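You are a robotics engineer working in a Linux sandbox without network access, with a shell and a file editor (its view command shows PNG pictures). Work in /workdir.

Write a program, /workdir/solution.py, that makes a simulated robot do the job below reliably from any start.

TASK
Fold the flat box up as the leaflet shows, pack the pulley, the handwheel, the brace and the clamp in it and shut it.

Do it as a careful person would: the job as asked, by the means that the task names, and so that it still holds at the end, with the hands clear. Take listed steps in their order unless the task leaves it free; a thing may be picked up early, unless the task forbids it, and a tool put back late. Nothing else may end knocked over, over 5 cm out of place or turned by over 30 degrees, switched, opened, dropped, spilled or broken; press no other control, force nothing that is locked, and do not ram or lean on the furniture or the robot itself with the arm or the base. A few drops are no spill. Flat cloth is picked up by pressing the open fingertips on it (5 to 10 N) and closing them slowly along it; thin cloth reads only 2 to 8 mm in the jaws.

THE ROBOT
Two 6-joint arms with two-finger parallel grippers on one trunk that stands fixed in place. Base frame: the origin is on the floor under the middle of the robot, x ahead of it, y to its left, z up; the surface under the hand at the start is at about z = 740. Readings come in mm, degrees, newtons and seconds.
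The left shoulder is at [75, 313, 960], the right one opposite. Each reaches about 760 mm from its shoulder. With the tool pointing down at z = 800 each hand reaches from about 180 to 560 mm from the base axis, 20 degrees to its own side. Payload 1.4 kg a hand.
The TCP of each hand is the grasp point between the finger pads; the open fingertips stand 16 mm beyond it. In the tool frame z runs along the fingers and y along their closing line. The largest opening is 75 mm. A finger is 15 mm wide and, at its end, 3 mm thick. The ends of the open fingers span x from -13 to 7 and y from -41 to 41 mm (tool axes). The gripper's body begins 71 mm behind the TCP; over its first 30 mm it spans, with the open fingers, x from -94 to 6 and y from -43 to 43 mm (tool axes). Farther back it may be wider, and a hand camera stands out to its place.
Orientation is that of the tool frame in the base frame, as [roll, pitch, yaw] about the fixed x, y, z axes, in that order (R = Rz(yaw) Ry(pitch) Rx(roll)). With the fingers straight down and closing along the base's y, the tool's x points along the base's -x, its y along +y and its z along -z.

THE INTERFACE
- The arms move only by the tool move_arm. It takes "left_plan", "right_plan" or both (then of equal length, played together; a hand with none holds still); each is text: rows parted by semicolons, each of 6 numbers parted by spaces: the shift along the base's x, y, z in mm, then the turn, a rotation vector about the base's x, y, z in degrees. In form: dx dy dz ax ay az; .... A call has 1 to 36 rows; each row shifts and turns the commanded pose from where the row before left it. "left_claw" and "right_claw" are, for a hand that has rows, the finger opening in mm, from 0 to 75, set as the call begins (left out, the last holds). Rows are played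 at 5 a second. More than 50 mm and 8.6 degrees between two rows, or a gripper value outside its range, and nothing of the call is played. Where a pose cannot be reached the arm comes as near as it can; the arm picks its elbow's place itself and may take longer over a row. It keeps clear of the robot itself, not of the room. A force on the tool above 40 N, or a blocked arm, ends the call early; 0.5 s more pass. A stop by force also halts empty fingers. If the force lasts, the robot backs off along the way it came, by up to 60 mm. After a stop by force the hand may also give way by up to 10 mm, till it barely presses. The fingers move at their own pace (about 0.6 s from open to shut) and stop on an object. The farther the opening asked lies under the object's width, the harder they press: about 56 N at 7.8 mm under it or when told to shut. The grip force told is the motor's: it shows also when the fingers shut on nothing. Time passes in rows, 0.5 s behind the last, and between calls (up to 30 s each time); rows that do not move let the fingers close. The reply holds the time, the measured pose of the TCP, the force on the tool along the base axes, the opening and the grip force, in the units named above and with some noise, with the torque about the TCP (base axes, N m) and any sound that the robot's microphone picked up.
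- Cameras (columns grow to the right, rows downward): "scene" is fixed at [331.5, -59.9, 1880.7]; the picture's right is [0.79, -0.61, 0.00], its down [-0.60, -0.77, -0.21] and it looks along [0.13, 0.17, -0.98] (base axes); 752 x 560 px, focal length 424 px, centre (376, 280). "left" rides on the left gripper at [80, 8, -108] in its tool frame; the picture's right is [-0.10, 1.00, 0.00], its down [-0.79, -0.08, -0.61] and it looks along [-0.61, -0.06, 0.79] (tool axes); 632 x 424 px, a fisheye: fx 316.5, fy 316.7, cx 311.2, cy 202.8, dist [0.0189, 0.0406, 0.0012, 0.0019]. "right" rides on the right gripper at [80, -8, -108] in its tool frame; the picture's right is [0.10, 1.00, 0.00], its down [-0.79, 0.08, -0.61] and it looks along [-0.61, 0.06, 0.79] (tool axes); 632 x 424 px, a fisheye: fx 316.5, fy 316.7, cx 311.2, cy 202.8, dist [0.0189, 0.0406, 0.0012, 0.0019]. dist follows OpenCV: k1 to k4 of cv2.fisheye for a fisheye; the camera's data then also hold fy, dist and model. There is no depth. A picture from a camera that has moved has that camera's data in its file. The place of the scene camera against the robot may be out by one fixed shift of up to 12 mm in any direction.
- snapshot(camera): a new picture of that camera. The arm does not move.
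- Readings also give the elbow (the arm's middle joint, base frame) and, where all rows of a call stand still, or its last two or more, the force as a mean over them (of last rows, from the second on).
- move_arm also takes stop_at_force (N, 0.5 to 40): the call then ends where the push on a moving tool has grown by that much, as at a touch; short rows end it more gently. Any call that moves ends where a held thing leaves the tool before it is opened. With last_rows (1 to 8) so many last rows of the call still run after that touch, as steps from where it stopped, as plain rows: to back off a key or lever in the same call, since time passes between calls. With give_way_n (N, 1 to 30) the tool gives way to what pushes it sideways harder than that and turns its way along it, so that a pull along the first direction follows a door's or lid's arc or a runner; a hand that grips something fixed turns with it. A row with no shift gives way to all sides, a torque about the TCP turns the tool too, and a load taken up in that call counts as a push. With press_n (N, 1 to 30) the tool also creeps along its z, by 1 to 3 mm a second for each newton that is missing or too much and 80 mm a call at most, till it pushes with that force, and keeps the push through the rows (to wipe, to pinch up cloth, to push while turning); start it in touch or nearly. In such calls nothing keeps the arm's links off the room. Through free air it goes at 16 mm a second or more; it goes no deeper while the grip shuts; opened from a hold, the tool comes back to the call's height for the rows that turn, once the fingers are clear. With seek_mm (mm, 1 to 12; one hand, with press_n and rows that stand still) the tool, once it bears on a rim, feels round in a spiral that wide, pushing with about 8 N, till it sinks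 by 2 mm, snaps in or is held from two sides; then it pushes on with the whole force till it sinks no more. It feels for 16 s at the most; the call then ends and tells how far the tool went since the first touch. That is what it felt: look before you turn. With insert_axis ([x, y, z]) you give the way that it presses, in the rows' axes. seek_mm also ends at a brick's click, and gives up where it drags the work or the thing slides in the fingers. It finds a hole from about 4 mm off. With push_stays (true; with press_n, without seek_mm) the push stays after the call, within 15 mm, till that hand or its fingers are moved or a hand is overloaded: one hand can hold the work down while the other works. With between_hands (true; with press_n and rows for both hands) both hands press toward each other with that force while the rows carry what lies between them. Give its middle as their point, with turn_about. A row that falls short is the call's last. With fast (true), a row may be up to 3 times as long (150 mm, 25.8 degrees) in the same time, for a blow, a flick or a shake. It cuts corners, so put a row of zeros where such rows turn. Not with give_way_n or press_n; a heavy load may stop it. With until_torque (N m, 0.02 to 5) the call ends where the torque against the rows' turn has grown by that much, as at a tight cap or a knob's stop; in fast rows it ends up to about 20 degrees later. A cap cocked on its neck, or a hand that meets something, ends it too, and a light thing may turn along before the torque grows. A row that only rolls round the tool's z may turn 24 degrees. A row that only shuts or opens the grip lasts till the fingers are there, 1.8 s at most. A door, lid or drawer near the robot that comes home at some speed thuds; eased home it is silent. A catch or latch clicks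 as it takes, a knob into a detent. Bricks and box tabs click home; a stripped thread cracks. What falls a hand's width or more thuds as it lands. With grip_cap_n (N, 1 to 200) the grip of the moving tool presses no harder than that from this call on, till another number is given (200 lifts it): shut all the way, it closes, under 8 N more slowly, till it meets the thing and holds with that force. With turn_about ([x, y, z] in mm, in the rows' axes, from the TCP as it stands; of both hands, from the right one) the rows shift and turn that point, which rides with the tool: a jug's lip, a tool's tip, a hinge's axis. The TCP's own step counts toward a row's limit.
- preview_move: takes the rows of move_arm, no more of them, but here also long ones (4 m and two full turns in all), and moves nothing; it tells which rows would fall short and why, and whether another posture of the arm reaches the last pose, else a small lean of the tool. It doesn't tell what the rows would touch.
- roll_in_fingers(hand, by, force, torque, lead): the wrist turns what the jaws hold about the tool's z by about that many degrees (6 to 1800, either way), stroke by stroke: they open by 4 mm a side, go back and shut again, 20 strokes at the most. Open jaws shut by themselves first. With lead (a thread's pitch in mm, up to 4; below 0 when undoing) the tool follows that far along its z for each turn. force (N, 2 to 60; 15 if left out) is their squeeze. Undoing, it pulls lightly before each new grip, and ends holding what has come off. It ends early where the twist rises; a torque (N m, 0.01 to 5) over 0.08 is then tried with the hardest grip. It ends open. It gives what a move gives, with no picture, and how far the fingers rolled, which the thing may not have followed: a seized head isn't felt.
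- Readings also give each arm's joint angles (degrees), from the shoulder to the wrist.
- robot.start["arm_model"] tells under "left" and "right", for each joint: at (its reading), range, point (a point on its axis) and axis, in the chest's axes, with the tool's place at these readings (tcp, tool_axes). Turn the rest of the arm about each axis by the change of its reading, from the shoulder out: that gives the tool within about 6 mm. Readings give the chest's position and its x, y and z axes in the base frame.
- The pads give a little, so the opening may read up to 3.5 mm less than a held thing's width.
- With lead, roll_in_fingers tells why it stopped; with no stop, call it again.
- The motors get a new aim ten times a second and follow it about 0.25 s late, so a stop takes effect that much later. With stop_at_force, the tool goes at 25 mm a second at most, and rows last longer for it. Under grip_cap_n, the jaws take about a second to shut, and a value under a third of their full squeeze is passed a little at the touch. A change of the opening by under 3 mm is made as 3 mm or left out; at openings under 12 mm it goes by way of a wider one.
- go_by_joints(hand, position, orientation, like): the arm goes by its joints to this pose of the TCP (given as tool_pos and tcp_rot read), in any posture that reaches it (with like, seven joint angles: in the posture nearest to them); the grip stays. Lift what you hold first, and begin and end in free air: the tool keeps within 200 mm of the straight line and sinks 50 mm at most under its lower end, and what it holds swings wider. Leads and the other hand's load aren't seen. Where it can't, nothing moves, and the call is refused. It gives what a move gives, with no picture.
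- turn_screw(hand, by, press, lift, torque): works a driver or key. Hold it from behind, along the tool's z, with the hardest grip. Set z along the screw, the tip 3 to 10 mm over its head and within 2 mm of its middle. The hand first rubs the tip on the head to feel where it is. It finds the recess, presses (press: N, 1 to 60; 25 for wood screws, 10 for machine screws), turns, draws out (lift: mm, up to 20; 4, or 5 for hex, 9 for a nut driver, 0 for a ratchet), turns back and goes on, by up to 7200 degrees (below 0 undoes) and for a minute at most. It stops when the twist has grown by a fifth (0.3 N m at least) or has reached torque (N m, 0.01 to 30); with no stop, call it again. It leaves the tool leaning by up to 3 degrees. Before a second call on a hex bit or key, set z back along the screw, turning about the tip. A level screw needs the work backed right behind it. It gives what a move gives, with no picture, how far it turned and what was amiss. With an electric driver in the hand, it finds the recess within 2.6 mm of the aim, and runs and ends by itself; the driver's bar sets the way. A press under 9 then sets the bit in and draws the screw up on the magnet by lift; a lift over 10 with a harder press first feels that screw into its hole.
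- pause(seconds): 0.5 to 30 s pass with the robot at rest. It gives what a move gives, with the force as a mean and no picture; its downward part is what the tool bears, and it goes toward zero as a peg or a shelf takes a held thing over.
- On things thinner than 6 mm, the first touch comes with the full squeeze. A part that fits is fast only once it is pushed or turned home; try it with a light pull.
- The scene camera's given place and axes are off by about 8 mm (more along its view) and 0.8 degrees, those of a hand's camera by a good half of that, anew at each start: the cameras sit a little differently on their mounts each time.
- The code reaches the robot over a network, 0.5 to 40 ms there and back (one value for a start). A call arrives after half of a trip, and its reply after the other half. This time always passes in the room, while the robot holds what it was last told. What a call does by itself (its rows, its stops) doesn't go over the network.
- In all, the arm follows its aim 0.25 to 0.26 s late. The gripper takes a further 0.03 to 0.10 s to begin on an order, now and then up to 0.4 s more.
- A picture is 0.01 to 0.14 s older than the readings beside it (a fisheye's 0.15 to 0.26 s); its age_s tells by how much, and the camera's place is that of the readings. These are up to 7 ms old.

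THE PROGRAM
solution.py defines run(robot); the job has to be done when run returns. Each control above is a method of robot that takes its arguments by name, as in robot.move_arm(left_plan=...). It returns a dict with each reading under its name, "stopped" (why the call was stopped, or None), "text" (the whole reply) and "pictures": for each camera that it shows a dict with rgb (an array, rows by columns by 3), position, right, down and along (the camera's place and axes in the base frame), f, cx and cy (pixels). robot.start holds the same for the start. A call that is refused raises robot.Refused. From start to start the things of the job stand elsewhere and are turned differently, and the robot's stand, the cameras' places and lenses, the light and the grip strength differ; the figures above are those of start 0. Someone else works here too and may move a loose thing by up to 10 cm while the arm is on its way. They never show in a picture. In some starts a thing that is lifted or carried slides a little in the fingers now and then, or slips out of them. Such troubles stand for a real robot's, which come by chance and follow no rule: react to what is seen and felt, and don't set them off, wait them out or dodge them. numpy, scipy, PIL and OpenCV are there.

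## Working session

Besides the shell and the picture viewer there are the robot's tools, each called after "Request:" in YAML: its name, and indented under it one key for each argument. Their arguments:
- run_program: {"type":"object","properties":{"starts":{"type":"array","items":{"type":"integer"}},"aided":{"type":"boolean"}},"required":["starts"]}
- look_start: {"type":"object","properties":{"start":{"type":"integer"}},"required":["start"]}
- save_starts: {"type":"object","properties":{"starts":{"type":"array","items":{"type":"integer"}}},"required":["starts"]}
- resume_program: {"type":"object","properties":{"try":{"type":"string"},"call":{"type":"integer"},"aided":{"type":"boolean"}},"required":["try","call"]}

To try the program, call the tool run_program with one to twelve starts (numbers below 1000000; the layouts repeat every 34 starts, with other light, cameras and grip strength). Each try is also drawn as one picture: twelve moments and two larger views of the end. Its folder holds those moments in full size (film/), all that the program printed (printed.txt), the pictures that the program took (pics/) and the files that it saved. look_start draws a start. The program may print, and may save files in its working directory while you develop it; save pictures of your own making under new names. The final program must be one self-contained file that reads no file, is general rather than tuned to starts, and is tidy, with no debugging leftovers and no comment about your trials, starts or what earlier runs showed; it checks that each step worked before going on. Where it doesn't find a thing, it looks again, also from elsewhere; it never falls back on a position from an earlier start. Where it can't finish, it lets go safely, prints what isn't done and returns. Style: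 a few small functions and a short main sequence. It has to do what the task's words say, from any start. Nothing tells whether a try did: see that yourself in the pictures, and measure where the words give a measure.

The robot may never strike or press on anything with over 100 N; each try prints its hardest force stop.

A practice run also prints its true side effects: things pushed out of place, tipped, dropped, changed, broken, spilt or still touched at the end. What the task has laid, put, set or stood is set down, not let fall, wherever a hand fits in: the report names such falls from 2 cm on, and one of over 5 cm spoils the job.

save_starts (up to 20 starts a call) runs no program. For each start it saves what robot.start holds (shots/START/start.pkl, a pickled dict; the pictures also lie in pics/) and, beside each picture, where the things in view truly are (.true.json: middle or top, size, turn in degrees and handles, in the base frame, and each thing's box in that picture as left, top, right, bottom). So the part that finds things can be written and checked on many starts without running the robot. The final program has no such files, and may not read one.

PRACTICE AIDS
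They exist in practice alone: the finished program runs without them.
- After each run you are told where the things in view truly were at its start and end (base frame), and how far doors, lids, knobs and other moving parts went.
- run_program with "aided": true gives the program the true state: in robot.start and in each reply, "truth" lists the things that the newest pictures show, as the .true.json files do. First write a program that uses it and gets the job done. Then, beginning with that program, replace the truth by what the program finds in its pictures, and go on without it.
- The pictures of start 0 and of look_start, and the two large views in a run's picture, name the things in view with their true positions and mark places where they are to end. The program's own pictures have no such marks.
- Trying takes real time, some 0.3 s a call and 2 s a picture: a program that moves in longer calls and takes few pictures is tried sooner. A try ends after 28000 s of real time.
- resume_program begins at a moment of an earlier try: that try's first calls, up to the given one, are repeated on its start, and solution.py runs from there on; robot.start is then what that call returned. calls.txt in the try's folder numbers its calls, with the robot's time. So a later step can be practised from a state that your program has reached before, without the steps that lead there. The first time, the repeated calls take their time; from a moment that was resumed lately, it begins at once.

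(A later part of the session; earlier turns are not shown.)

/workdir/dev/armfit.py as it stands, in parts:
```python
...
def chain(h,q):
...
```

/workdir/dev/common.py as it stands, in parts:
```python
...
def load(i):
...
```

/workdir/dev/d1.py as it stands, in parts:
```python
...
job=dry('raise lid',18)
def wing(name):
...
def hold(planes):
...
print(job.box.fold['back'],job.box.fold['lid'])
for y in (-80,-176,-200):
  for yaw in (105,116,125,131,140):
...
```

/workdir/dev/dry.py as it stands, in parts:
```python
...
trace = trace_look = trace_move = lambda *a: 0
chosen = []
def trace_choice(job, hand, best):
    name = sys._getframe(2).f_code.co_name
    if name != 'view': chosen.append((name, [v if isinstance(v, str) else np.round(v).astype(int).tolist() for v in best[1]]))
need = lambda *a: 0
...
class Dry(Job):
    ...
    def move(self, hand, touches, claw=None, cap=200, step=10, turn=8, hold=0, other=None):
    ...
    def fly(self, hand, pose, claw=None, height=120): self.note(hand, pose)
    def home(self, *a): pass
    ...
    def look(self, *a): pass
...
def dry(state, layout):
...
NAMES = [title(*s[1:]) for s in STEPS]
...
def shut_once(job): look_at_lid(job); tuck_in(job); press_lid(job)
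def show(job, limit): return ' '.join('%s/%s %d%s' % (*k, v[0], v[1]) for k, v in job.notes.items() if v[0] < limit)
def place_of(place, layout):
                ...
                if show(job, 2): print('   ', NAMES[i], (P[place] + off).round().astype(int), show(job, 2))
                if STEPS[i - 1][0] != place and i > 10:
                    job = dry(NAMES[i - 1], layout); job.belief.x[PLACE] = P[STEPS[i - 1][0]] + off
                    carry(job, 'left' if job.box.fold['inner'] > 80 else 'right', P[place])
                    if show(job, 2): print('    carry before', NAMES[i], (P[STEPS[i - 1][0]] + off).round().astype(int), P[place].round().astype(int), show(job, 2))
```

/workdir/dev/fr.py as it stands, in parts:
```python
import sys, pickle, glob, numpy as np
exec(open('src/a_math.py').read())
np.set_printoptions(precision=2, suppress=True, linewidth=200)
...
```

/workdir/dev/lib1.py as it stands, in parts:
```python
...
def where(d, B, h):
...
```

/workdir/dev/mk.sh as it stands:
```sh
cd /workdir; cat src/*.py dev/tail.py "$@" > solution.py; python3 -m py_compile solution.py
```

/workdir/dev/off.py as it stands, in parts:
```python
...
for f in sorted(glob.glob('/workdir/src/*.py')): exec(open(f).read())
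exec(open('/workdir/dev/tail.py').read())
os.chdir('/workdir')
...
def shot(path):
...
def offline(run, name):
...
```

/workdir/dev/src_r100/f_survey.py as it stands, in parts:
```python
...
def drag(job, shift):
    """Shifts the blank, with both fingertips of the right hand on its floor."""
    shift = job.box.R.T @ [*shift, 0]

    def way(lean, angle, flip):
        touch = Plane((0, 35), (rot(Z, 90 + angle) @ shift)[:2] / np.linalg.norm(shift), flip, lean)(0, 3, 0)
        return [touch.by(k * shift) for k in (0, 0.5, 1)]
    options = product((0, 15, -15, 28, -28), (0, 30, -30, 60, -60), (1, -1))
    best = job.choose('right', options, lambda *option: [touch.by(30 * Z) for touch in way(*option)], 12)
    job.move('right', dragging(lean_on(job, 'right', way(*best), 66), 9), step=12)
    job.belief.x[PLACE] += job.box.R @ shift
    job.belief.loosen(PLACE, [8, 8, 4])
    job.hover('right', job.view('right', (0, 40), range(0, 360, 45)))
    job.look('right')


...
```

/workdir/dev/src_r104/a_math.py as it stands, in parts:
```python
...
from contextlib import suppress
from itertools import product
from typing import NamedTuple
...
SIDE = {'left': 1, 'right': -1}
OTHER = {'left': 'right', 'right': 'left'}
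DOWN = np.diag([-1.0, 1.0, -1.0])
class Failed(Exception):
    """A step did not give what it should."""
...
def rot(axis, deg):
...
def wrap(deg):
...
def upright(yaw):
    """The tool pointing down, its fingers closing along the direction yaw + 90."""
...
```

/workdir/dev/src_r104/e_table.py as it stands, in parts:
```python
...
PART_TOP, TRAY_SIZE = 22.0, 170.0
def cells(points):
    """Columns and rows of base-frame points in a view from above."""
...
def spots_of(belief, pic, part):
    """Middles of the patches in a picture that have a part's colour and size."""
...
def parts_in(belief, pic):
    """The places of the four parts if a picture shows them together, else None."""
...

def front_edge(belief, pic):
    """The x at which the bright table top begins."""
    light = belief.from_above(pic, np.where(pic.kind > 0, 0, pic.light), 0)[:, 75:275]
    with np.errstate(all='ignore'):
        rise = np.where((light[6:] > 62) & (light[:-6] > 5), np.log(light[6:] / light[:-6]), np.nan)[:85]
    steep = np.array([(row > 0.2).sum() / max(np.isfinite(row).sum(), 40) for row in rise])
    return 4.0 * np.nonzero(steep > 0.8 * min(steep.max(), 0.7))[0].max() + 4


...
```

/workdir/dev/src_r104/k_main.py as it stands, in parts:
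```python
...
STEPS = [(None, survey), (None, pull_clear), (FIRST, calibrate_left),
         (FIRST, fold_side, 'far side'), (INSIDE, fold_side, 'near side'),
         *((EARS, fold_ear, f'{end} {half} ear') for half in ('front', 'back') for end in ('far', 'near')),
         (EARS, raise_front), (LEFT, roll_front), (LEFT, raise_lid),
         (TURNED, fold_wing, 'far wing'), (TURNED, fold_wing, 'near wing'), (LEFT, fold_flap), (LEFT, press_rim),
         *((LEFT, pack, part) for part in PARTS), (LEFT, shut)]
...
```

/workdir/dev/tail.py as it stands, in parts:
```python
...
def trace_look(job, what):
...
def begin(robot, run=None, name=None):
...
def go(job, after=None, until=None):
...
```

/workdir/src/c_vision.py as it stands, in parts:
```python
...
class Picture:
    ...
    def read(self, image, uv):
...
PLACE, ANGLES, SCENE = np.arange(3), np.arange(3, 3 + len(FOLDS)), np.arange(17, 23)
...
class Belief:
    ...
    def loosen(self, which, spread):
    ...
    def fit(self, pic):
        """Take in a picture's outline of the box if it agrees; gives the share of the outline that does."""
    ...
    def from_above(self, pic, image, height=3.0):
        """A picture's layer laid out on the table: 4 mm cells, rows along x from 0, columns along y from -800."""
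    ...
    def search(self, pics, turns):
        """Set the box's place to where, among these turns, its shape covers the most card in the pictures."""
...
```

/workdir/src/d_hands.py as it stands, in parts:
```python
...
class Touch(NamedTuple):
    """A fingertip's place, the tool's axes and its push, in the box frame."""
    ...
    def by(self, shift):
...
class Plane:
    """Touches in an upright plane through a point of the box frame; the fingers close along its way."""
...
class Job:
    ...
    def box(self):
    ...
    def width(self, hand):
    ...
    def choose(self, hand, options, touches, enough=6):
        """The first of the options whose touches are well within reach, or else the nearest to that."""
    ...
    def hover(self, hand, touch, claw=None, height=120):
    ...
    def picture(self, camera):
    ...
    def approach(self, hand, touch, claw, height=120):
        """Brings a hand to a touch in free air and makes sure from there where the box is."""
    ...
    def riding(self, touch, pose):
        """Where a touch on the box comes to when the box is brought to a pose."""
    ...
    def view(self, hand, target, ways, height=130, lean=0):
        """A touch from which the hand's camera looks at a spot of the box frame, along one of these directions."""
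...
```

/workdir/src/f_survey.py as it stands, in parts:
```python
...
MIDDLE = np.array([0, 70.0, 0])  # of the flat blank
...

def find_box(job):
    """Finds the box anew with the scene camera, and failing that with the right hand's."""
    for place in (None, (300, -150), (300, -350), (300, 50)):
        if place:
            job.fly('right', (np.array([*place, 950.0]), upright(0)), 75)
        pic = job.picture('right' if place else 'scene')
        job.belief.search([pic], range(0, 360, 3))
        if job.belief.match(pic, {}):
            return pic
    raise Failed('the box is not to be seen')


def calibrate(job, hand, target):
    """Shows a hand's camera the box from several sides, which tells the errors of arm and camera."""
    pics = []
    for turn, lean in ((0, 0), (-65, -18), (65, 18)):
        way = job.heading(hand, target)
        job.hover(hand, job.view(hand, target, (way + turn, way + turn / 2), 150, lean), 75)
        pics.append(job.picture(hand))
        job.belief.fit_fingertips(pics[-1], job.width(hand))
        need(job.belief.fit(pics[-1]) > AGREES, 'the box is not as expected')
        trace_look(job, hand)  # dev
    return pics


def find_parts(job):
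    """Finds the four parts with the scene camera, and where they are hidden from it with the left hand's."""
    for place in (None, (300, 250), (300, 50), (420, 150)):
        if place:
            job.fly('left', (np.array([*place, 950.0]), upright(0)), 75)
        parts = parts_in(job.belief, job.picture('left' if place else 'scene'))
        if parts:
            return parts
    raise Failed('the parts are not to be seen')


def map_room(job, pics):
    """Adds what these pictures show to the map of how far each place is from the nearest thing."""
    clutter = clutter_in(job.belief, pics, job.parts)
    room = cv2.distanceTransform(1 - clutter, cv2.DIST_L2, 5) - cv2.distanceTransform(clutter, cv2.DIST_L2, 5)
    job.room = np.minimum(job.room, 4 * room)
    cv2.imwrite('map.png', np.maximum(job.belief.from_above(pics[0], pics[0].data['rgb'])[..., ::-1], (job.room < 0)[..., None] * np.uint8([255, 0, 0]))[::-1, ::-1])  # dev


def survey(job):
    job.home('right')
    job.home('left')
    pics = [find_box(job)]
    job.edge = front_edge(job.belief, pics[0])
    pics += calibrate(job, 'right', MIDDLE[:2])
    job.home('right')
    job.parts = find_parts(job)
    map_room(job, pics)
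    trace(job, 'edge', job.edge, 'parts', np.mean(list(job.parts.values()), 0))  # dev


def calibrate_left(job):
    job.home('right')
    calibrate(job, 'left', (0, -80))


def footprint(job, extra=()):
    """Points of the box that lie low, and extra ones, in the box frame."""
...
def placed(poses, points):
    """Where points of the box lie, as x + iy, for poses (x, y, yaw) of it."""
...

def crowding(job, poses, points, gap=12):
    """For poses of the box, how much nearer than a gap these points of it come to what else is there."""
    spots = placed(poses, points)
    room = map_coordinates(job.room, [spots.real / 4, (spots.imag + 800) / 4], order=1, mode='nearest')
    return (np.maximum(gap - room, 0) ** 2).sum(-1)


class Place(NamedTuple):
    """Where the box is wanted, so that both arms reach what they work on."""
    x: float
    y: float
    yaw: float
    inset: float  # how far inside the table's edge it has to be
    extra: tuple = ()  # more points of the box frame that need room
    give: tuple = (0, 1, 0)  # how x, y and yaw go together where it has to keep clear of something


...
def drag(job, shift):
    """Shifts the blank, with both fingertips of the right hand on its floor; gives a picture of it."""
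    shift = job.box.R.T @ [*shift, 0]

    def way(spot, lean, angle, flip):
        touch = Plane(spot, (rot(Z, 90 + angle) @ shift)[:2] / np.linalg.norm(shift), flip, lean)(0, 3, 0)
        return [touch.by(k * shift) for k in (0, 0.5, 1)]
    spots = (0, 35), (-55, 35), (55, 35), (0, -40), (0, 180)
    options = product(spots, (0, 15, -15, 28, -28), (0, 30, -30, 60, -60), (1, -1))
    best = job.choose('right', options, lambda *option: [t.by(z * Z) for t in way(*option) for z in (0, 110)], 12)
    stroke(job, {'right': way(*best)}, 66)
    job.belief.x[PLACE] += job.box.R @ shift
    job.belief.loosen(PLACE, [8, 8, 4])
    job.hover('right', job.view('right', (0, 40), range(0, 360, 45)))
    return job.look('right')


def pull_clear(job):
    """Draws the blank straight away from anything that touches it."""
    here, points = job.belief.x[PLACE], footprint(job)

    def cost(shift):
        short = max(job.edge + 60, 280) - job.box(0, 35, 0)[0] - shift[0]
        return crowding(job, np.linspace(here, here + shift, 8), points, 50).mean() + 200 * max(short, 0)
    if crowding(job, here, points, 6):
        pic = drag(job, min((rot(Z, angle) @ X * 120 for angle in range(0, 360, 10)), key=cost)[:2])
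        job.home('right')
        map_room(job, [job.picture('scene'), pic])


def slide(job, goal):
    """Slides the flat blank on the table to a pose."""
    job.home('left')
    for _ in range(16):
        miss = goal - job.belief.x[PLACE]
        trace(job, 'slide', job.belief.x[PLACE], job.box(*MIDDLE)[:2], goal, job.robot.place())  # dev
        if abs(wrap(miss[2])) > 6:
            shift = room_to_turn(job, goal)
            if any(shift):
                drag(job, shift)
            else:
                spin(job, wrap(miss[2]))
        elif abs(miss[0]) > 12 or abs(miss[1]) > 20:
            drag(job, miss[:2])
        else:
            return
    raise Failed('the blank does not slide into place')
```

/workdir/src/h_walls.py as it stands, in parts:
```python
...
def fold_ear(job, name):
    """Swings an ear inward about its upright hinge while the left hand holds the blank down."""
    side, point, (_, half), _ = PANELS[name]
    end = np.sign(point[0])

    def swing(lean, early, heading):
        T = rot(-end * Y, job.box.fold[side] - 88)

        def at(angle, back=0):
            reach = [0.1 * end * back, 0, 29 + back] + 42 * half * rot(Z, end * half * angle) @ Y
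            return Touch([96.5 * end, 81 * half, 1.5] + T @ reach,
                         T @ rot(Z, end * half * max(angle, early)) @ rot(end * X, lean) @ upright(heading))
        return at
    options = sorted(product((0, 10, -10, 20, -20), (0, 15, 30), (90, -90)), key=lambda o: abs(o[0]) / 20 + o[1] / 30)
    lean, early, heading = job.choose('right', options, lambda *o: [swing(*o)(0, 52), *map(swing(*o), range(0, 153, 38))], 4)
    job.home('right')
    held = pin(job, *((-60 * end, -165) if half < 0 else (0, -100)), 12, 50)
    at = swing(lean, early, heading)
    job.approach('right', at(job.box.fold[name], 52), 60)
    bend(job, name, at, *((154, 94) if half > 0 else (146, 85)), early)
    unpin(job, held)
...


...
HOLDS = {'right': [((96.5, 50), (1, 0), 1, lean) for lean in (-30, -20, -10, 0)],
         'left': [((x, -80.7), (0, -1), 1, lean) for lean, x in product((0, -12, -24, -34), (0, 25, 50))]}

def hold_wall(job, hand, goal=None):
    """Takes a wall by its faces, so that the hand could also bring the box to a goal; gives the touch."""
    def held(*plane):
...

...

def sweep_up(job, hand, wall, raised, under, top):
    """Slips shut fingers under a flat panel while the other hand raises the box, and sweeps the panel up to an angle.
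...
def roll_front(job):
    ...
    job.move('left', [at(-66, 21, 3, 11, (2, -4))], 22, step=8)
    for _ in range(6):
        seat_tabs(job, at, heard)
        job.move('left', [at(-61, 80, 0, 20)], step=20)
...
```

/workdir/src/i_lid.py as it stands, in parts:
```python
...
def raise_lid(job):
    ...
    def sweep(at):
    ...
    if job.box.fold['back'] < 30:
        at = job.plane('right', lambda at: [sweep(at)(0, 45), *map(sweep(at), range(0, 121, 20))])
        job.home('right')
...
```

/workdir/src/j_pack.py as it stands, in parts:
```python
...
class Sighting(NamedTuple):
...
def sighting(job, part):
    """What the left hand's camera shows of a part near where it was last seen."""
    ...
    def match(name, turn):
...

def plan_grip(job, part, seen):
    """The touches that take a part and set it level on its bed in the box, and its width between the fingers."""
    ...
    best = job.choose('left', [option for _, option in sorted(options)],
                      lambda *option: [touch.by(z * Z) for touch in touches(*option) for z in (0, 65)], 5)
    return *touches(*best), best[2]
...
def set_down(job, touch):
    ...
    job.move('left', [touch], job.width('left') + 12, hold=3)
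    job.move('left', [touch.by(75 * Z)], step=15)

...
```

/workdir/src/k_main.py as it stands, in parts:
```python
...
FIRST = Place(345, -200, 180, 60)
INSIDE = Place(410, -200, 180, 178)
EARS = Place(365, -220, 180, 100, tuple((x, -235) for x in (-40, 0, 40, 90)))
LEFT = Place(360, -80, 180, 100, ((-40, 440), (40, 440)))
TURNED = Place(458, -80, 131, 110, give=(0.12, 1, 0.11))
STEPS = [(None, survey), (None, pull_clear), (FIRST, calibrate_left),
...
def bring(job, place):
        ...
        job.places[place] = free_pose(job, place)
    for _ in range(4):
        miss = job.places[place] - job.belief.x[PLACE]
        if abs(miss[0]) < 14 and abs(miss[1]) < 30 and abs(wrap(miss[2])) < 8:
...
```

View /workdir/view/o.jpg

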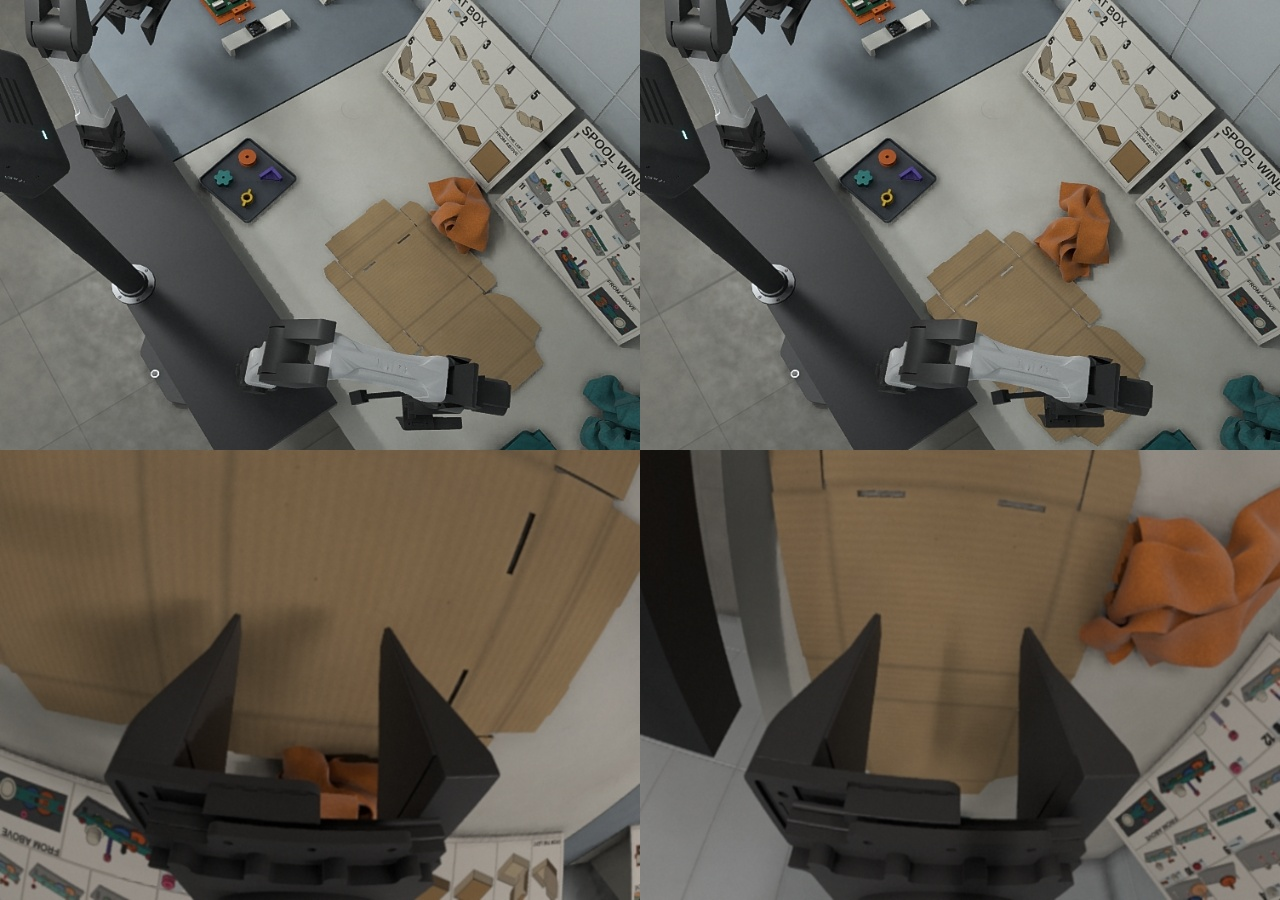

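```bash
cd /workdir; cat > dev/towel.py <<'EOF'
exec(open('/workdir/dev/off.py').read())
def blobs(b,pic):
    warm, green = pic.colour[..., 0], pic.colour[..., 1]
    odd = ((warm > 0.85) | (warm < -0.4) | (np.abs(green) > 0.25)) & (pic.light > 20)
    m=cv2.morphologyEx((b.from_above(pic, odd.astype(np.float32), 10) > 0.6).astype(np.uint8), cv2.MORPH_OPEN, np.ones((3, 3), np.uint8))
    n,l,st,mid=cv2.connectedComponentsWithStats(m)
    return [(np.array([4*v,4*u-800]),a) for (u,v),a in zip(mid[1:],st[1:,4]) if a>250 and u<230]
for d in sorted(sum((glob.glob(f'runs/{p}_start*') for p in sys.argv[1:]),[]),key=lambda d:int(d.split('start')[1])%34):
    try: job,fake=offline(d[5:],'survey')
    except Exception: continue
    b=job.belief
    fs=sorted(glob.glob(d+'/pics/*scene.png')); B=[blobs(b,b.picture('scene',shot(f))) for f in fs]
    t=[x for x in B[0] if x[0][0]>450 and x[0][1]>-500]
    if not t: print(d,'none'); continue
    c=max(t,key=lambda x:x[1])[0]
    touch=crowding(job,b.x[:3],footprint(job),6)
    print(d[5:],int(d.split('start')[1])%34,'crowd',round(touch),c.round(),[(lambda x:(int(np.linalg.norm(x[0]-c)),int(x[1])))(min(bb,key=lambda x:np.linalg.norm(x[0]-c))) for bb in B if bb])
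EOF
python3 dev/towel.py 101 102 103 104 105
```

```text
102_start0 0 crowd 388 [ 760. -216.] [(0, 1127), (0, 1135), (0, 1127), (0, 1121), (0, 1118), (0, 1118), (0, 1126), (0, 1126), (0, 1127), (1, 1130), (0, 1118)]
104_start0 0 crowd 338 [ 761. -215.] [(0, 1131), (0, 1135), (0, 1126), (0, 1127), (1, 1129), (0, 1125), (0, 1118), (0, 1115), (0, 1128), (0, 1126), (0, 1124), (0, 1120)]
102_start1 1 crowd 0 [ 754. -262.] [(0, 1095), (0, 1084), (0, 1088), (0, 1080), (0, 1083)]
104_start1 1 crowd 0 [ 754. -262.] [(0, 1092), (0, 1083), (0, 1083), (0, 1078), (0, 1077), (0, 1086), (0, 1086), (0, 1083), (0, 1083), (0, 1084)]
105_start35 1 crowd 0 [ 754. -263.] [(0, 1119), (0, 1117), (0, 1114), (0, 1114), (0, 1118), (0, 1120), (0, 1120), (0, 1116), (0, 1112), (0, 1115), (0, 1119)]
102_start3 3 crowd 0 [663. -76.] [(0, 876), (0, 858), (1, 854), (1, 854), (1, 850)]
104_start3 3 crowd 0 [663. -76.] [(0, 873), (0, 861), (0, 860), (1, 850), (1, 848), (0, 861), (1, 853), (0, 856), (1, 850), (1, 851), (0, 858), (1, 852), (1, 851), (1, 854), (1, 850), (1, 853), (0, 862)]
105_start37 3 crowd 0 [663. -75.] [(0, 872), (0, 868), (0, 869), (0, 866), (0, 871), (0, 869), (0, 868), (0, 879), (0, 876)]
101_start5 5 crowd 0 [766. -75.] [(0, 866), (0, 871), (0, 865), (0, 866), (0, 856)]
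104_start5 5 crowd 0 [766. -75.] [(0, 859), (0, 863), (0, 857), (0, 860), (0, 857), (0, 856), (0, 855), (0, 861), (0, 857), (0, 857), (0, 855)]
105_start40 6 crowd 0 [ 816. -172.] [(0, 863), (0, 867), (0, 863), (0, 853), (0, 860), (0, 858), (0, 858), (0, 861), (0, 859), (0, 858)]
102_start8 8 crowd 261 [ 659. -269.] [(0, 1083), (0, 1094), (0, 1095), (0, 1099), (0, 1097), (0, 1103)]
104_start8 8 crowd 244 [ 658. -269.] [(0, 1091), (0, 1100), (0, 1096), (0, 1106), (0, 1095), (0, 1088), (0, 1097), (0, 1098), (0, 1098), (0, 1100)]
105_start43 9 crowd 0 [ 659. -269.] [(0, 1106), (0, 1108), (0, 1104), (0, 1111), (0, 1105), (0, 1105), (0, 1105), (0, 1102), (0, 1098), (0, 1116), (0, 1107)]
105_start44 10 crowd 0 [ 656. -218.] [(0, 920), (8, 849), (0, 917), (7, 849), (7, 848), (7, 848), (7, 862), (0, 924)]
101_start13 13 crowd 0 [ 757. -210.] [(0, 974), (0, 979), (0, 977), (0, 976), (0, 979), (0, 971), (0, 975)]
104_start13 13 crowd 0 [ 757. -209.] [(0, 972), (0, 977), (0, 972), (0, 980), (0, 984), (8, 892), (0, 973), (0, 975), (0, 972), (0, 971), (0, 975), (0, 971)]
105_start48 14 crowd 524 [ 650. -217.] [(0, 1029), (0, 1022), (0, 1025), (0, 1012), (0, 1016), (0, 1010), (0, 1024), (0, 1018), (0, 1016)]
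102_start17 17 crowd 0 [ 663. -154.] [(0, 317), (61, 1021), (61, 1016)]
104_start17 17 crowd 0 [ 663. -153.] [(0, 319), (61, 1028), (61, 1023), (61, 1026), (61, 1020), (61, 1028), (61, 1024)]
102_start18 18 crowd 0 [ 747. -279.] [(0, 827), (0, 822), (0, 825), (9, 729)]
104_start18 18 crowd 0 [ 747. -280.] [(0, 820), (0, 815), (0, 818), (0, 815), (0, 814), (9, 727), (9, 727)]
105_start52 18 crowd 0 [ 752. -268.] [(0, 1091), (0, 1079), (0, 1067), (0, 1078), (0, 1078), (0, 1081), (0, 1083), (0, 1078), (0, 1079), (0, 1079), (0, 1079)]
102_start22 22 crowd 0 [ 657. -211.] [(0, 864), (5, 970), (5, 968), (5, 968), (5, 970), (5, 971)]
104_start22 22 crowd 0 [ 656. -211.] [(0, 865), (4, 965), (4, 960), (4, 957), (4, 957), (4, 965), (4, 960), (4, 961), (4, 961), (4, 961), (4, 961), (4, 958), (4, 956), (4, 954), (4, 962), (4, 961), (4, 961), (4, 960), (4, 963), (4, 959)]
105_start56 22 crowd 0 [ 645. -229.] [(0, 716), (0, 715), (0, 712), (0, 714), (0, 713), (0, 713), (0, 712), (0, 719), (0, 709), (0, 721)]
102_start24 24 crowd 0 [ 800. -222.] [(0, 895), (0, 896), (0, 896), (0, 897), (0, 894)]
104_start24 24 crowd 0 [ 799. -215.] [(0, 970), (0, 974), (0, 972), (0, 973), (0, 968), (0, 974), (0, 973), (0, 974), (0, 973), (0, 969), (0, 972)]
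101_start26 26 crowd 1176 [ 758. -118.] [(0, 1076), (0, 1081), (0, 1076), (22, 1365), (21, 1368), (21, 1359), (21, 1376), (21, 1364), (21, 1371)]
105_start60 26 crowd 1103 [ 741. -145.] [(0, 636), (0, 640), (0, 644), (27, 804), (26, 812), (26, 806), (27, 799), (26, 807), (26, 809)]
101_start29 29 crowd 1562 [ 707. -265.] [(0, 1008), (0, 1002), (1, 998), (17, 1269), (17, 1262), (17, 1271), (17, 1267), (17, 1267), (17, 1266), (17, 1266), (17, 1268), (17, 1271), (17, 1269), (17, 1267), (17, 1270)]
101_start32 32 crowd 806 [ 764. -173.] [(0, 860), (0, 857), (0, 856), (17, 807), (5, 909), (17, 794), (16, 779), (17, 801)]
105_start67 33 crowd 3381 [ 641. -225.] [(0, 873), (0, 871), (0, 872), (74, 1177), (136, 1635), (124, 1241), (125, 1379), (126, 1363), (107, 1014), (123, 1350)]
```

```bash
cd /workdir; cat > dev/d4.py <<'EOF'
exec(open('/workdir/dev/off.py').read())
for d in ['102_start0','104_start8','105_start48','101_start26','105_start60','101_start29','101_start32','105_start67']:
    job,fake=offline(d,'survey'); pts=footprint(job); spots=placed(job.belief.x[:3],pts)
    room = map_coordinates(job.room, [spots.real / 4, (spots.imag + 800) / 4], order=1, mode='nearest')
    print(d,room.min().round(),pts[room.argmin()],np.round(spots[room.argmin()]),(room<0).sum())
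EOF
python3 dev/d4.py; grep -n "survey\|pull clear" runs/105_start67/log.txt | head; head -20 runs/105_start67/calls.txt | cut -c1-100
```

```text
102_start0 -9.0 [-143.   -94.9] (693-195j) 2
104_start8 -7.0 [-139.1  124.8] (595-337j) 2
105_start48 -11.0 [-131.9  206.8] (592-292j) 4
101_start26 -15.0 [-120.5  160.5] (703-190j) 3
105_start60 -16.0 [-120.5  160.5] (705-192j) 6
101_start29 -12.0 [142.8  94.2] (652-290j) 8
101_start32 -9.0 [131.7 247.2] (716-136j) 7
105_start67 -18.0 [-144.7   17.7] (597-278j) 9
2:11 == survey t=26 [ 465. -278. -173.] {}
4:20 == pull clear t=47 [ 351. -298. -172.] {}
1 3.0 s move_arm
2 6.7 s move_arm
3 6.7 s snapshot
4 10.5 s move_arm
5 10.6 s snapshot
6 14.3 s move_arm
7 14.3 s snapshot
8 20.2 s move_arm
9 20.2 s snapshot
10 25.5 s move_arm
11 25.5 s snapshot
12 28.8 s move_arm
13 28.8 s snapshot
14 30.3 s move_arm
15 36.6 s move_arm
16 38.4 s move_arm
17 42.7 s move_arm
18 42.7 s snapshot
19 46.8 s move_arm
20 46.9 s snapshot
```

```bash
cd /workdir; cp -r src dev/src_r105; python3 - <<'EOF'
def sub(p, a, b, new, keep_b=True):
    s=open(p).read(); i=s.index(a); j=s.index(b,i) if b else len(s)
    open(p,'w').write(s[:i]+new+s[j:])
def rep(p, a, b):
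    s=open(p).read(); assert s.count(a)==1,(p,a,s.count(a)); open(p,'w').write(s.replace(a,b))
p='src/e_table.py'
sub(p,'def front_edge',None,'''def front_edge(belief, pics):
    """The x at which the bright table top begins."""
    light = np.hstack([belief.from_above(pic, np.where(pic.kind > 0, 0, pic.light), 0)[:, 75:275] for pic in pics])
    with np.errstate(all='ignore'):
        rise = np.where((light[6:] > 62) & (light[:-6] > 5), np.log(light[6:] / light[:-6]), np.nan)[:85]
    steep = np.array([(row > 0.2).sum() / max(np.isfinite(row).sum(), 40) for row in rise])
    return 4.0 * np.nonzero(steep >= 0.8 * min(steep.max(), 0.7))[0].max() + 4


def coloured_cells(belief, pic):
    """The cells in which a picture shows neither table nor card, but something of strong colour."""
    warm, green = pic.colour[..., 0], pic.colour[..., 1]
    odd = ((warm > 0.85) | (warm < -0.4) | (np.abs(green) > 0.25)) & (pic.light > 20)
    odd = belief.from_above(pic, odd.astype(np.float32), 10) > 0.6
    return cv2.morphologyEx(odd.astype(np.uint8), cv2.MORPH_OPEN, np.ones((3, 3), np.uint8))


def clutter_in(belief, pics, parts):
    """Cells that coloured things, the parts' tray or the robot's stand take up."""
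    clutter = np.max([coloured_cells(belief, pic) for pic in pics], 0)
    middle, _, turn = cv2.minAreaRect(cells(list(parts.values())))
    corners = cv2.boxPoints((middle, (TRAY_SIZE / 4, TRAY_SIZE / 4), turn))
    return cv2.fillPoly(cv2.circle(clutter, (200, 0), 22, 1, -1), [corners.round().astype(np.int32)], 1)
''')
p='src/f_survey.py'
sub(p,'def find_box','def calibrate(','''def lookouts(job, hand):
    """Pictures of the table: the scene camera's, and then those of a hand's camera from several places."""
    job.home('right')
    job.home('left')
    yield job.picture('scene')
    for heading in SIDE[hand] * np.array([-20, -50, 12]):
        job.fly(hand, ([60, 300 * SIDE[hand], 1000] + 245 * rot(Z, heading) @ X, upright(heading)), 75, 220)
        yield job.picture(hand)


def find_box(job):
    """Finds the box anew, wherever it is; gives the picture that shows it."""
    for pic in lookouts(job, 'right'):
        score = job.belief.search([pic], range(0, 360, 3))
        trace(job, 'search', pic.name, round(score, 2))  # dev
        if score > (0.75 if pic.name == 'scene' else 0.4) and job.belief.match(pic, {}):
            trace_look(job, pic.name + ' ' + job.belief.told)  # dev
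            return pic
    raise Failed('the box is not to be seen')


''')
sub(p,'def find_parts','def map_room','''def find_parts(job):
    for pic in lookouts(job, 'left'):
        parts = parts_in(job.belief, pic)
        if parts:
            return parts
    raise Failed('the parts are not to be seen')


''')
sub(p,'def survey','def calibrate_left','''def survey(job):
    """Finds the box, the parts, the table's edge and whatever is in the way."""
    find_box(job)
    close_ups = calibrate(job, 'right', MIDDLE[:2])
    job.home('right')
    overviews = [job.belief.picture('scene', job.robot.start['pictures']['scene']), job.picture('scene')]
    job.belief.fit(overviews[0])
    job.edge, job.parts = front_edge(job.belief, overviews), find_parts(job)
    map_room(job, overviews + close_ups)
    trace(job, 'edge', job.edge, 'parts', np.mean(list(job.parts.values()), 0))  # dev


''')
sub(p,'def crowding','class Place','''def room_at(job, spots):
    return map_coordinates(job.room, [spots.real / 4, (spots.imag + 800) / 4], order=1, mode='nearest')


def crowding(job, poses, points, gap=12):
    """For poses of the box, how much nearer than a gap these points of it come to what else is there."""
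    return (np.maximum(gap - room_at(job, placed(poses, points)), 0) ** 2).sum(-1)


''')
rep(p,"""    job.home('left')
    job.home('right')
    find_box(job)
""","""    job.home('left')
    find_box(job)
""")
rep(p,'''on its floor; gives a picture of it."""''','''on its floor."""''')
rep(p,"    return job.look('right')\n","    job.look('right')\n")
sub(p,'def pull_clear','def slide','''def brush_back(job, place, way):
    """Brushes a cloth back along a way, if it has come off its place on the table along with the blank."""
    heading = np.degrees(np.arctan2(way[1], way[0])) - job.box.yaw
    for rounds_left in (3, 2, 1, 0):
        job.hover('right', job.view('right', job.spot(place - 110 * way)[:2], heading + np.array([0, 30, -30])), 60)
        pic = job.look('right')
        strayed = np.argwhere(coloured_cells(job.belief, pic) * (job.room > 40)) * 4 - [0, 800]
        strayed = strayed[np.linalg.norm(strayed - (place - 70 * way), axis=1) < 120]
        trace(job, 'strayed', len(strayed), len(strayed) and room_at(job, strayed @ [1, 1j]).max())  # dev
        if len(strayed) < 25 or not rounds_left:
            return map_room(job, [pic])
        start = strayed.mean(0) + way * (((strayed - strayed.mean(0)) @ way).min() - 25)
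        end = start + way * (15 + room_at(job, strayed @ [1, 1j]).max())

        def touches(lean):
            R = rot(Z, heading) @ rot(Y, -lean) @ DOWN
            return [Touch(job.spot(at) + z * Z, R) for at, z in ((start, 60), (start, 8), (end, 8), (end - 25 * way, 70))]
        path = touches(*job.choose('right', product((15, 30, 0, 45)), touches))
        job.hover('right', path[0])
        job.move('right', path[1:], step=8)
        job.belief.loosen(PLACE, [10, 10, 3])


def pull_clear(job):
    """Draws the blank straight away from anything that touches it."""
    here, points = job.belief.x[PLACE], footprint(job)
    spots = placed(here, points)
    touched = spots[room_at(job, spots) < 6]

    def cost(shift):
        short = max(job.edge + 60, 280) - job.box(0, 35, 0)[0] - shift[0]
        return crowding(job, np.linspace(here, here + shift, 8), points, 50).mean() + 200 * max(short, 0)
    if len(touched):
        shift = min((rot(Z, angle) @ X * 120 for angle in range(0, 360, 10)), key=cost)[:2]
        drag(job, shift)
        brush_back(job, np.array([touched.real.mean(), touched.imag.mean()]), -shift / 120)


''')
p='src/h_walls.py'
sub(p,"    def swing(lean, early, heading):","    job.home('right')\n    held = pin",'''    def swing(lean, early, stand, heading):
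        T = rot(-end * Y, max(job.box.fold[side], stand) - 88)

        def at(angle, back=0):
            reach = [0.1 * end * back, 0, 29 + back] + 42 * half * rot(Z, end * half * angle) @ Y
            return Touch([96.5 * end, 81 * half, 1.5] + T @ reach,
                         T @ rot(Z, end * half * max(angle, early)) @ rot(end * X, lean) @ upright(heading))
        return at
    options = sorted(product((0, 10, -10, 20, -20), (0, 15, 30), (80, 90), (90, -90)),
                     key=lambda o: abs(o[0]) / 20 + o[1] / 30 + o[2] / 15)
    option = job.choose('right', options, lambda *o: [swing(*o)(0, 52), swing(*o)(85, 56), *map(swing(*o), range(0, 153, 19))], 4)
''')
rep(p,"    at = swing(lean, early, heading)\n","    at, early = swing(*option), option[1]\n")
sub(p,'def hold_wall','def sweep_up','''def wall_touches(*plane):
    """The touches by which a hand comes down to a wall, holds it, and leaves it."""
    return [Plane(*plane)(x, z, 0) for x, z in ((10, 80), (10, 18), (0, 18), (6, 80))]


def hold_wall(job, hand, plane=None):
    """Takes a wall by its faces; gives the touch."""
    above, beside, touch, _ = wall_touches(*plane or job.choose(hand, HOLDS[hand], wall_touches))
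    job.approach(hand, above, 56)
    job.move(hand, [beside, touch], step=14)
    job.move(hand, [touch], 0, hold=3)
    thinnest, thickest = (1, 5) if hand == 'right' else (6, 14)
    need(thinnest < job.width(hand) < thickest, 'the wall is not in the fingers')
    return touch


def let_wall_go(job, hand, touch):
    job.move(hand, [touch])
    job.move(hand, [touch, touch, touch.by(62 * Z)], 40, step=14)


def carry(job, hand, goal):
    """Lifts the box a little by a wall and sets it down at a pose, or as near to it as one hold allows."""
    def poses(share):
        here = job.belief.x[PLACE]
        return np.linspace(here, here + share * np.r_[(goal - here)[:2], wrap(goal[2] - here[2])], 7)

    def touches(share, plane):
        return [job.riding(touch, pose) for touch in wall_touches(*plane) for pose in poses(share)[::3]]
    job.home(OTHER[hand])
    share, plane = job.choose(hand, product((1, 0.6, 0.35), HOLDS[hand]), touches, 3)
    touch, way = hold_wall(job, hand, plane), poses(share)
    job.move(hand, [job.riding(touch.by(15 * Z), pose) for pose in way], step=12, turn=4, hold=1)
    job.belief.x[PLACE] = way[-1]
    let_wall_go(job, hand, touch)
    job.belief.loosen(PLACE, [5, 5, 3])
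    job.look(hand)


''')
p='src/j_pack.py'
sub(p,'def find_part','def plan_grip','''def look_near(job, part):
    spot = job.spot(job.parts[part])[:2]
    job.hover('left', job.view('left', spot, job.heading('left', spot) + np.array([0, -30, 30])), 75)
    return sighting(job, part)


def find_part(job, part):
    """Looks at a part where it was last seen, and if it is not there, wherever its colour shows."""
    last = job.parts[part]
    elsewhere = (spot for pic in lookouts(job, 'left')
                 for spot in sorted(spots_of(job.belief, pic, part), key=lambda spot: np.linalg.norm(spot - last))[:1])
    for job.parts[part] in chain([last], elsewhere):
        seen = look_near(job, part)
        if seen:
            return seen
    job.parts[part] = last
    raise Failed(f'the {part} is not to be seen')


''')
rep(p,"for z in (0, 65)], 5)","for z in (0, 62)], 9)")
rep(p,"[touch.by(75 * Z)]","[touch.by(60 * Z)]")
rep('src/a_math.py',"from itertools import product","from itertools import chain, product")
p='src/k_main.py'
rep(p,"INSIDE = Place(410, -200, 180, 178)","INSIDE = Place(410, -200, 180, 172)")
rep(p,"EARS = Place(365, -220, 180, 100,","EARS = Place(365, -220, 180, 92,")
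rep(p,"LEFT = Place(360, -80, 180, 100,","LEFT = Place(360, -80, 180, 92,")
rep(p,"    for _ in range(4):\n        miss = job.places","    for _ in range(6):\n        miss = job.places")
EOF
python3 - <<'EOF'
import pickle
L=pickle.load(open('/workdir/dev/layouts.pkl','rb'))
L[6]=(308,)+L[6][1:]; L[5]=(260,)+L[5][1:]
pickle.dump(L,open('/workdir/dev/layouts.pkl','wb'))
EOF
sed -i 's/^def show(job, limit)/lookouts0 = lookouts\ndef show(job, limit)/' dev/dry.py
(time python3 dev/dry.py '[17,1,9,18,6,24]' . '[(0,0,0),(8,-8,3),(8,-8,-3),(-8,8,3),(-8,-8,-3)]') 2>&1 | cut -c1-200
```

```text
layout 17
    raise lid [368 -88 183] sweep_up/r 0q4
    raise lid [368 -88 177] sweep_up/r -1q4
    raise lid [352 -88 177] sweep_up/r 0q4
Traceback (most recent call last):
  File "/workdir/dev/dry.py", line 69, in <module>
    carry(job, 'left' if job.box.fold['inner'] > 80 else 'right', P[place])
    ~~~~~^^^^^^^^^^^^^^^^^^^^^^^^^^^^^^^^^^^^^^^^^^^^^^^^^^^^^^^^^^^^^^^^^^
  File "<string>", line 89, in carry
  File "<string>", line 97, in choose
  File "/workdir/dev/dry.py", line 8, in trace_choice
    if name != 'view': chosen.append((name, [v if isinstance(v, str) else np.round(v).astype(int).tolist() for v in best[1]]))
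                                                                          ~~~~~~~~^^^
ValueError: setting an array element with a sequence. The requested array has an inhomogeneous shape after 1 dimensions. The detected shape was (4,) + inhomogeneous part.

real	0m3.976s
user	0m4.071s
sys	0m0.076s
```

```bash
cd /workdir; python3 - <<'EOF'
def rep(p, a, b):
    s=open(p).read(); assert s.count(a)==1,(p,a,s.count(a)); open(p,'w').write(s.replace(a,b))
rep('dev/tail.py',"[v if isinstance(v, str) else np.round(v).astype(int).tolist() for v in best[1]]","brief(best[1])")
rep('dev/tail.py',"def trace_choice","def brief(v): return v if isinstance(v, str) else [brief(u) for u in v] if np.iterable(v) else round(float(v), 2) if 0 < abs(v) < 1 else round(float(v))\ndef trace_choice")
rep('dev/dry.py',"[v if isinstance(v, str) else np.round(v).astype(int).tolist() for v in best[1]]","brief(best[1])")
rep('src/i_lid.py',"[sweep(at)(0, 45), *map(sweep(at), range(0, 121, 20))]","[sweep(at)(0, 45).by(60 * Z), *map(sweep(at), range(0, 121, 20))]")
rep('dev/dry.py',"if show(job, 2): print('    carry before', NAMES[i], (P[STEPS[i - 1][0]] + off).round().astype(int), P[place].round().astype(int), show(job, 2))","if show(job, 2) or chosen[0][1][0] < 1: print('    carry before', NAMES[i], (P[STEPS[i - 1][0]] + off).round().astype(int), P[place].round().astype(int), show(job, 2), chosen[0])")
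rep('dev/dry.py',"and i > 10:","and i > 4:")
EOF
(time python3 dev/dry.py '[17,1,9,18,6,24]' . '[(0,0,0),(8,-8,3),(8,-8,-3),(-8,8,3),(-8,-8,-3)]') 2>&1 | cut -c1-200
```

```text
layout 17
layout 1
    carry before fold flap [ 454 -188  117] [ 360 -144  180]  ('carry', [0.6, [[50, -81], [0, -1], 1, -34]])
layout 9
    carry before fold flap [ 454 -192  117] [ 360 -156  180]  ('carry', [0.6, [[50, -81], [0, -1], 1, -34]])
layout 18
    carry before fold wing far wing [ 360 -192  180] [ 442 -216  116]  ('carry', [0.6, [[25, -81], [0, -1], 1, -24]])
    carry before fold wing far wing [ 368 -200  183] [ 442 -216  116]  ('carry', [0.6, [[25, -81], [0, -1], 1, -24]])
    fold wing far wing [ 450 -224  113] hold_wall/l -24far let_wall_go/l -11far
    carry before fold wing far wing [ 352 -184  183] [ 442 -216  116]  ('carry', [0.6, [[25, -81], [0, -1], 1, -24]])
    carry before fold wing far wing [ 352 -200  177] [ 442 -216  116]  ('carry', [0.6, [[25, -81], [0, -1], 1, -24]])
    fold wing near wing [ 450 -224  113] hold_wall/l -24far let_wall_go/l -11far
    carry before fold flap [ 442 -216  116] [ 360 -192  180]  ('carry', [0.6, [[50, -81], [0, -1], 1, -34]])
    carry before fold flap [ 450 -224  119] [ 360 -192  180]  ('carry', [0.6, [[50, -81], [0, -1], 1, -34]])
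    carry before fold flap [ 450 -224  113] [ 360 -192  180] hold_wall/l -24far carry/l -4body let_wall_go/l -4body ('carry', [1, [[50, -81], [0, -1], 1, -34]])
    carry before fold flap [ 434 -224  113] [ 360 -192  180]  ('carry', [0.6, [[50, -81], [0, -1], 1, -34]])
layout 6
layout 24

real	2m32.441s
user	2m32.001s
sys	0m0.246s
```

```bash
cd /workdir; python3 - <<'EOF'
s=open('dev/d1.py').read()
s=s[:s.index("for y in (-80")]+'''for y in (-140,-185,-222):
  for yaw in (110,114,118,122,126):
    out=[]
    for x in (420,430,440,450,460):
        job.belief.x[:3]=x,y,yaw
        n=wing('near wing')
        out.append('%d: h%d n%d'%(x,hold(HOLDS['left'])[0],n[0]))
    print(y,yaw,' | '.join(out))
'''
open('dev/d1.py','w').write(s)
EOF
python3 dev/d1.py
```

```text
42.992019522234415 13.621237968655658
-140 110 420: h52 n-17 | 430: h48 n-11 | 440: h40 n-1 | 450: h32 n9 | 460: h24 n13
-140 114 420: h57 n-4 | 430: h53 n2 | 440: h49 n8 | 450: h43 n15 | 460: h35 n23
-140 118 420: h61 n18 | 430: h58 n22 | 440: h54 n23 | 450: h50 n23 | 460: h45 n24
-140 122 420: h65 n19 | 430: h62 n20 | 440: h59 n20 | 450: h55 n24 | 460: h51 n27
-140 126 420: h68 n16 | 430: h66 n20 | 440: h63 n23 | 450: h59 n25 | 460: h56 n25
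-185 110 420: h31 n15 | 430: h23 n21 | 440: h15 n24 | 450: h7 n24 | 460: h-2 n25
-185 114 420: h41 n20 | 430: h33 n20 | 440: h26 n20 | 450: h18 n23 | 460: h10 n27
-185 118 420: h49 n14 | 430: h43 n19 | 440: h36 n20 | 450: h28 n21 | 460: h20 n27
-185 122 420: h54 n3 | 430: h50 n11 | 440: h45 n10 | 450: h37 n14 | 460: h30 n21
-185 126 420: h57 n-8 | 430: h54 n2 | 440: h51 n8 | 450: h46 n10 | 460: h39 n10
-222 110 420: h7 n10 | 430: h-2 n14 | 440: h-23 n20 | 450: h-46 n21 | 460: h-68 n27
-222 114 420: h17 n3 | 430: h10 n6 | 440: h3 n11 | 450: h-15 n16 | 460: h-37 n20
-222 118 420: h27 n-5 | 430: h19 n-1 | 440: h12 n3 | 450: h5 n10 | 460: h-8 n14
-222 122 420: h35 n-16 | 430: h28 n-8 | 440: h21 n-4 | 450: h14 n0 | 460: h7 n6
-222 126 420: h43 n-30 | 430: h37 n-21 | 440: h29 n-11 | 450: h22 n-5 | 460: h15 n-3
```

```bash
cd /workdir; sed -i 's/give=(0.12, 1, 0.11)/give=(0.15, 1, 0.12)/' src/k_main.py; cat > dev/g1.py <<'EOF'
def run(robot):
    go(begin(robot), until='calibrate left')
EOF
sh dev/mk.sh dev/g1.py
```

```text
(no output)
```

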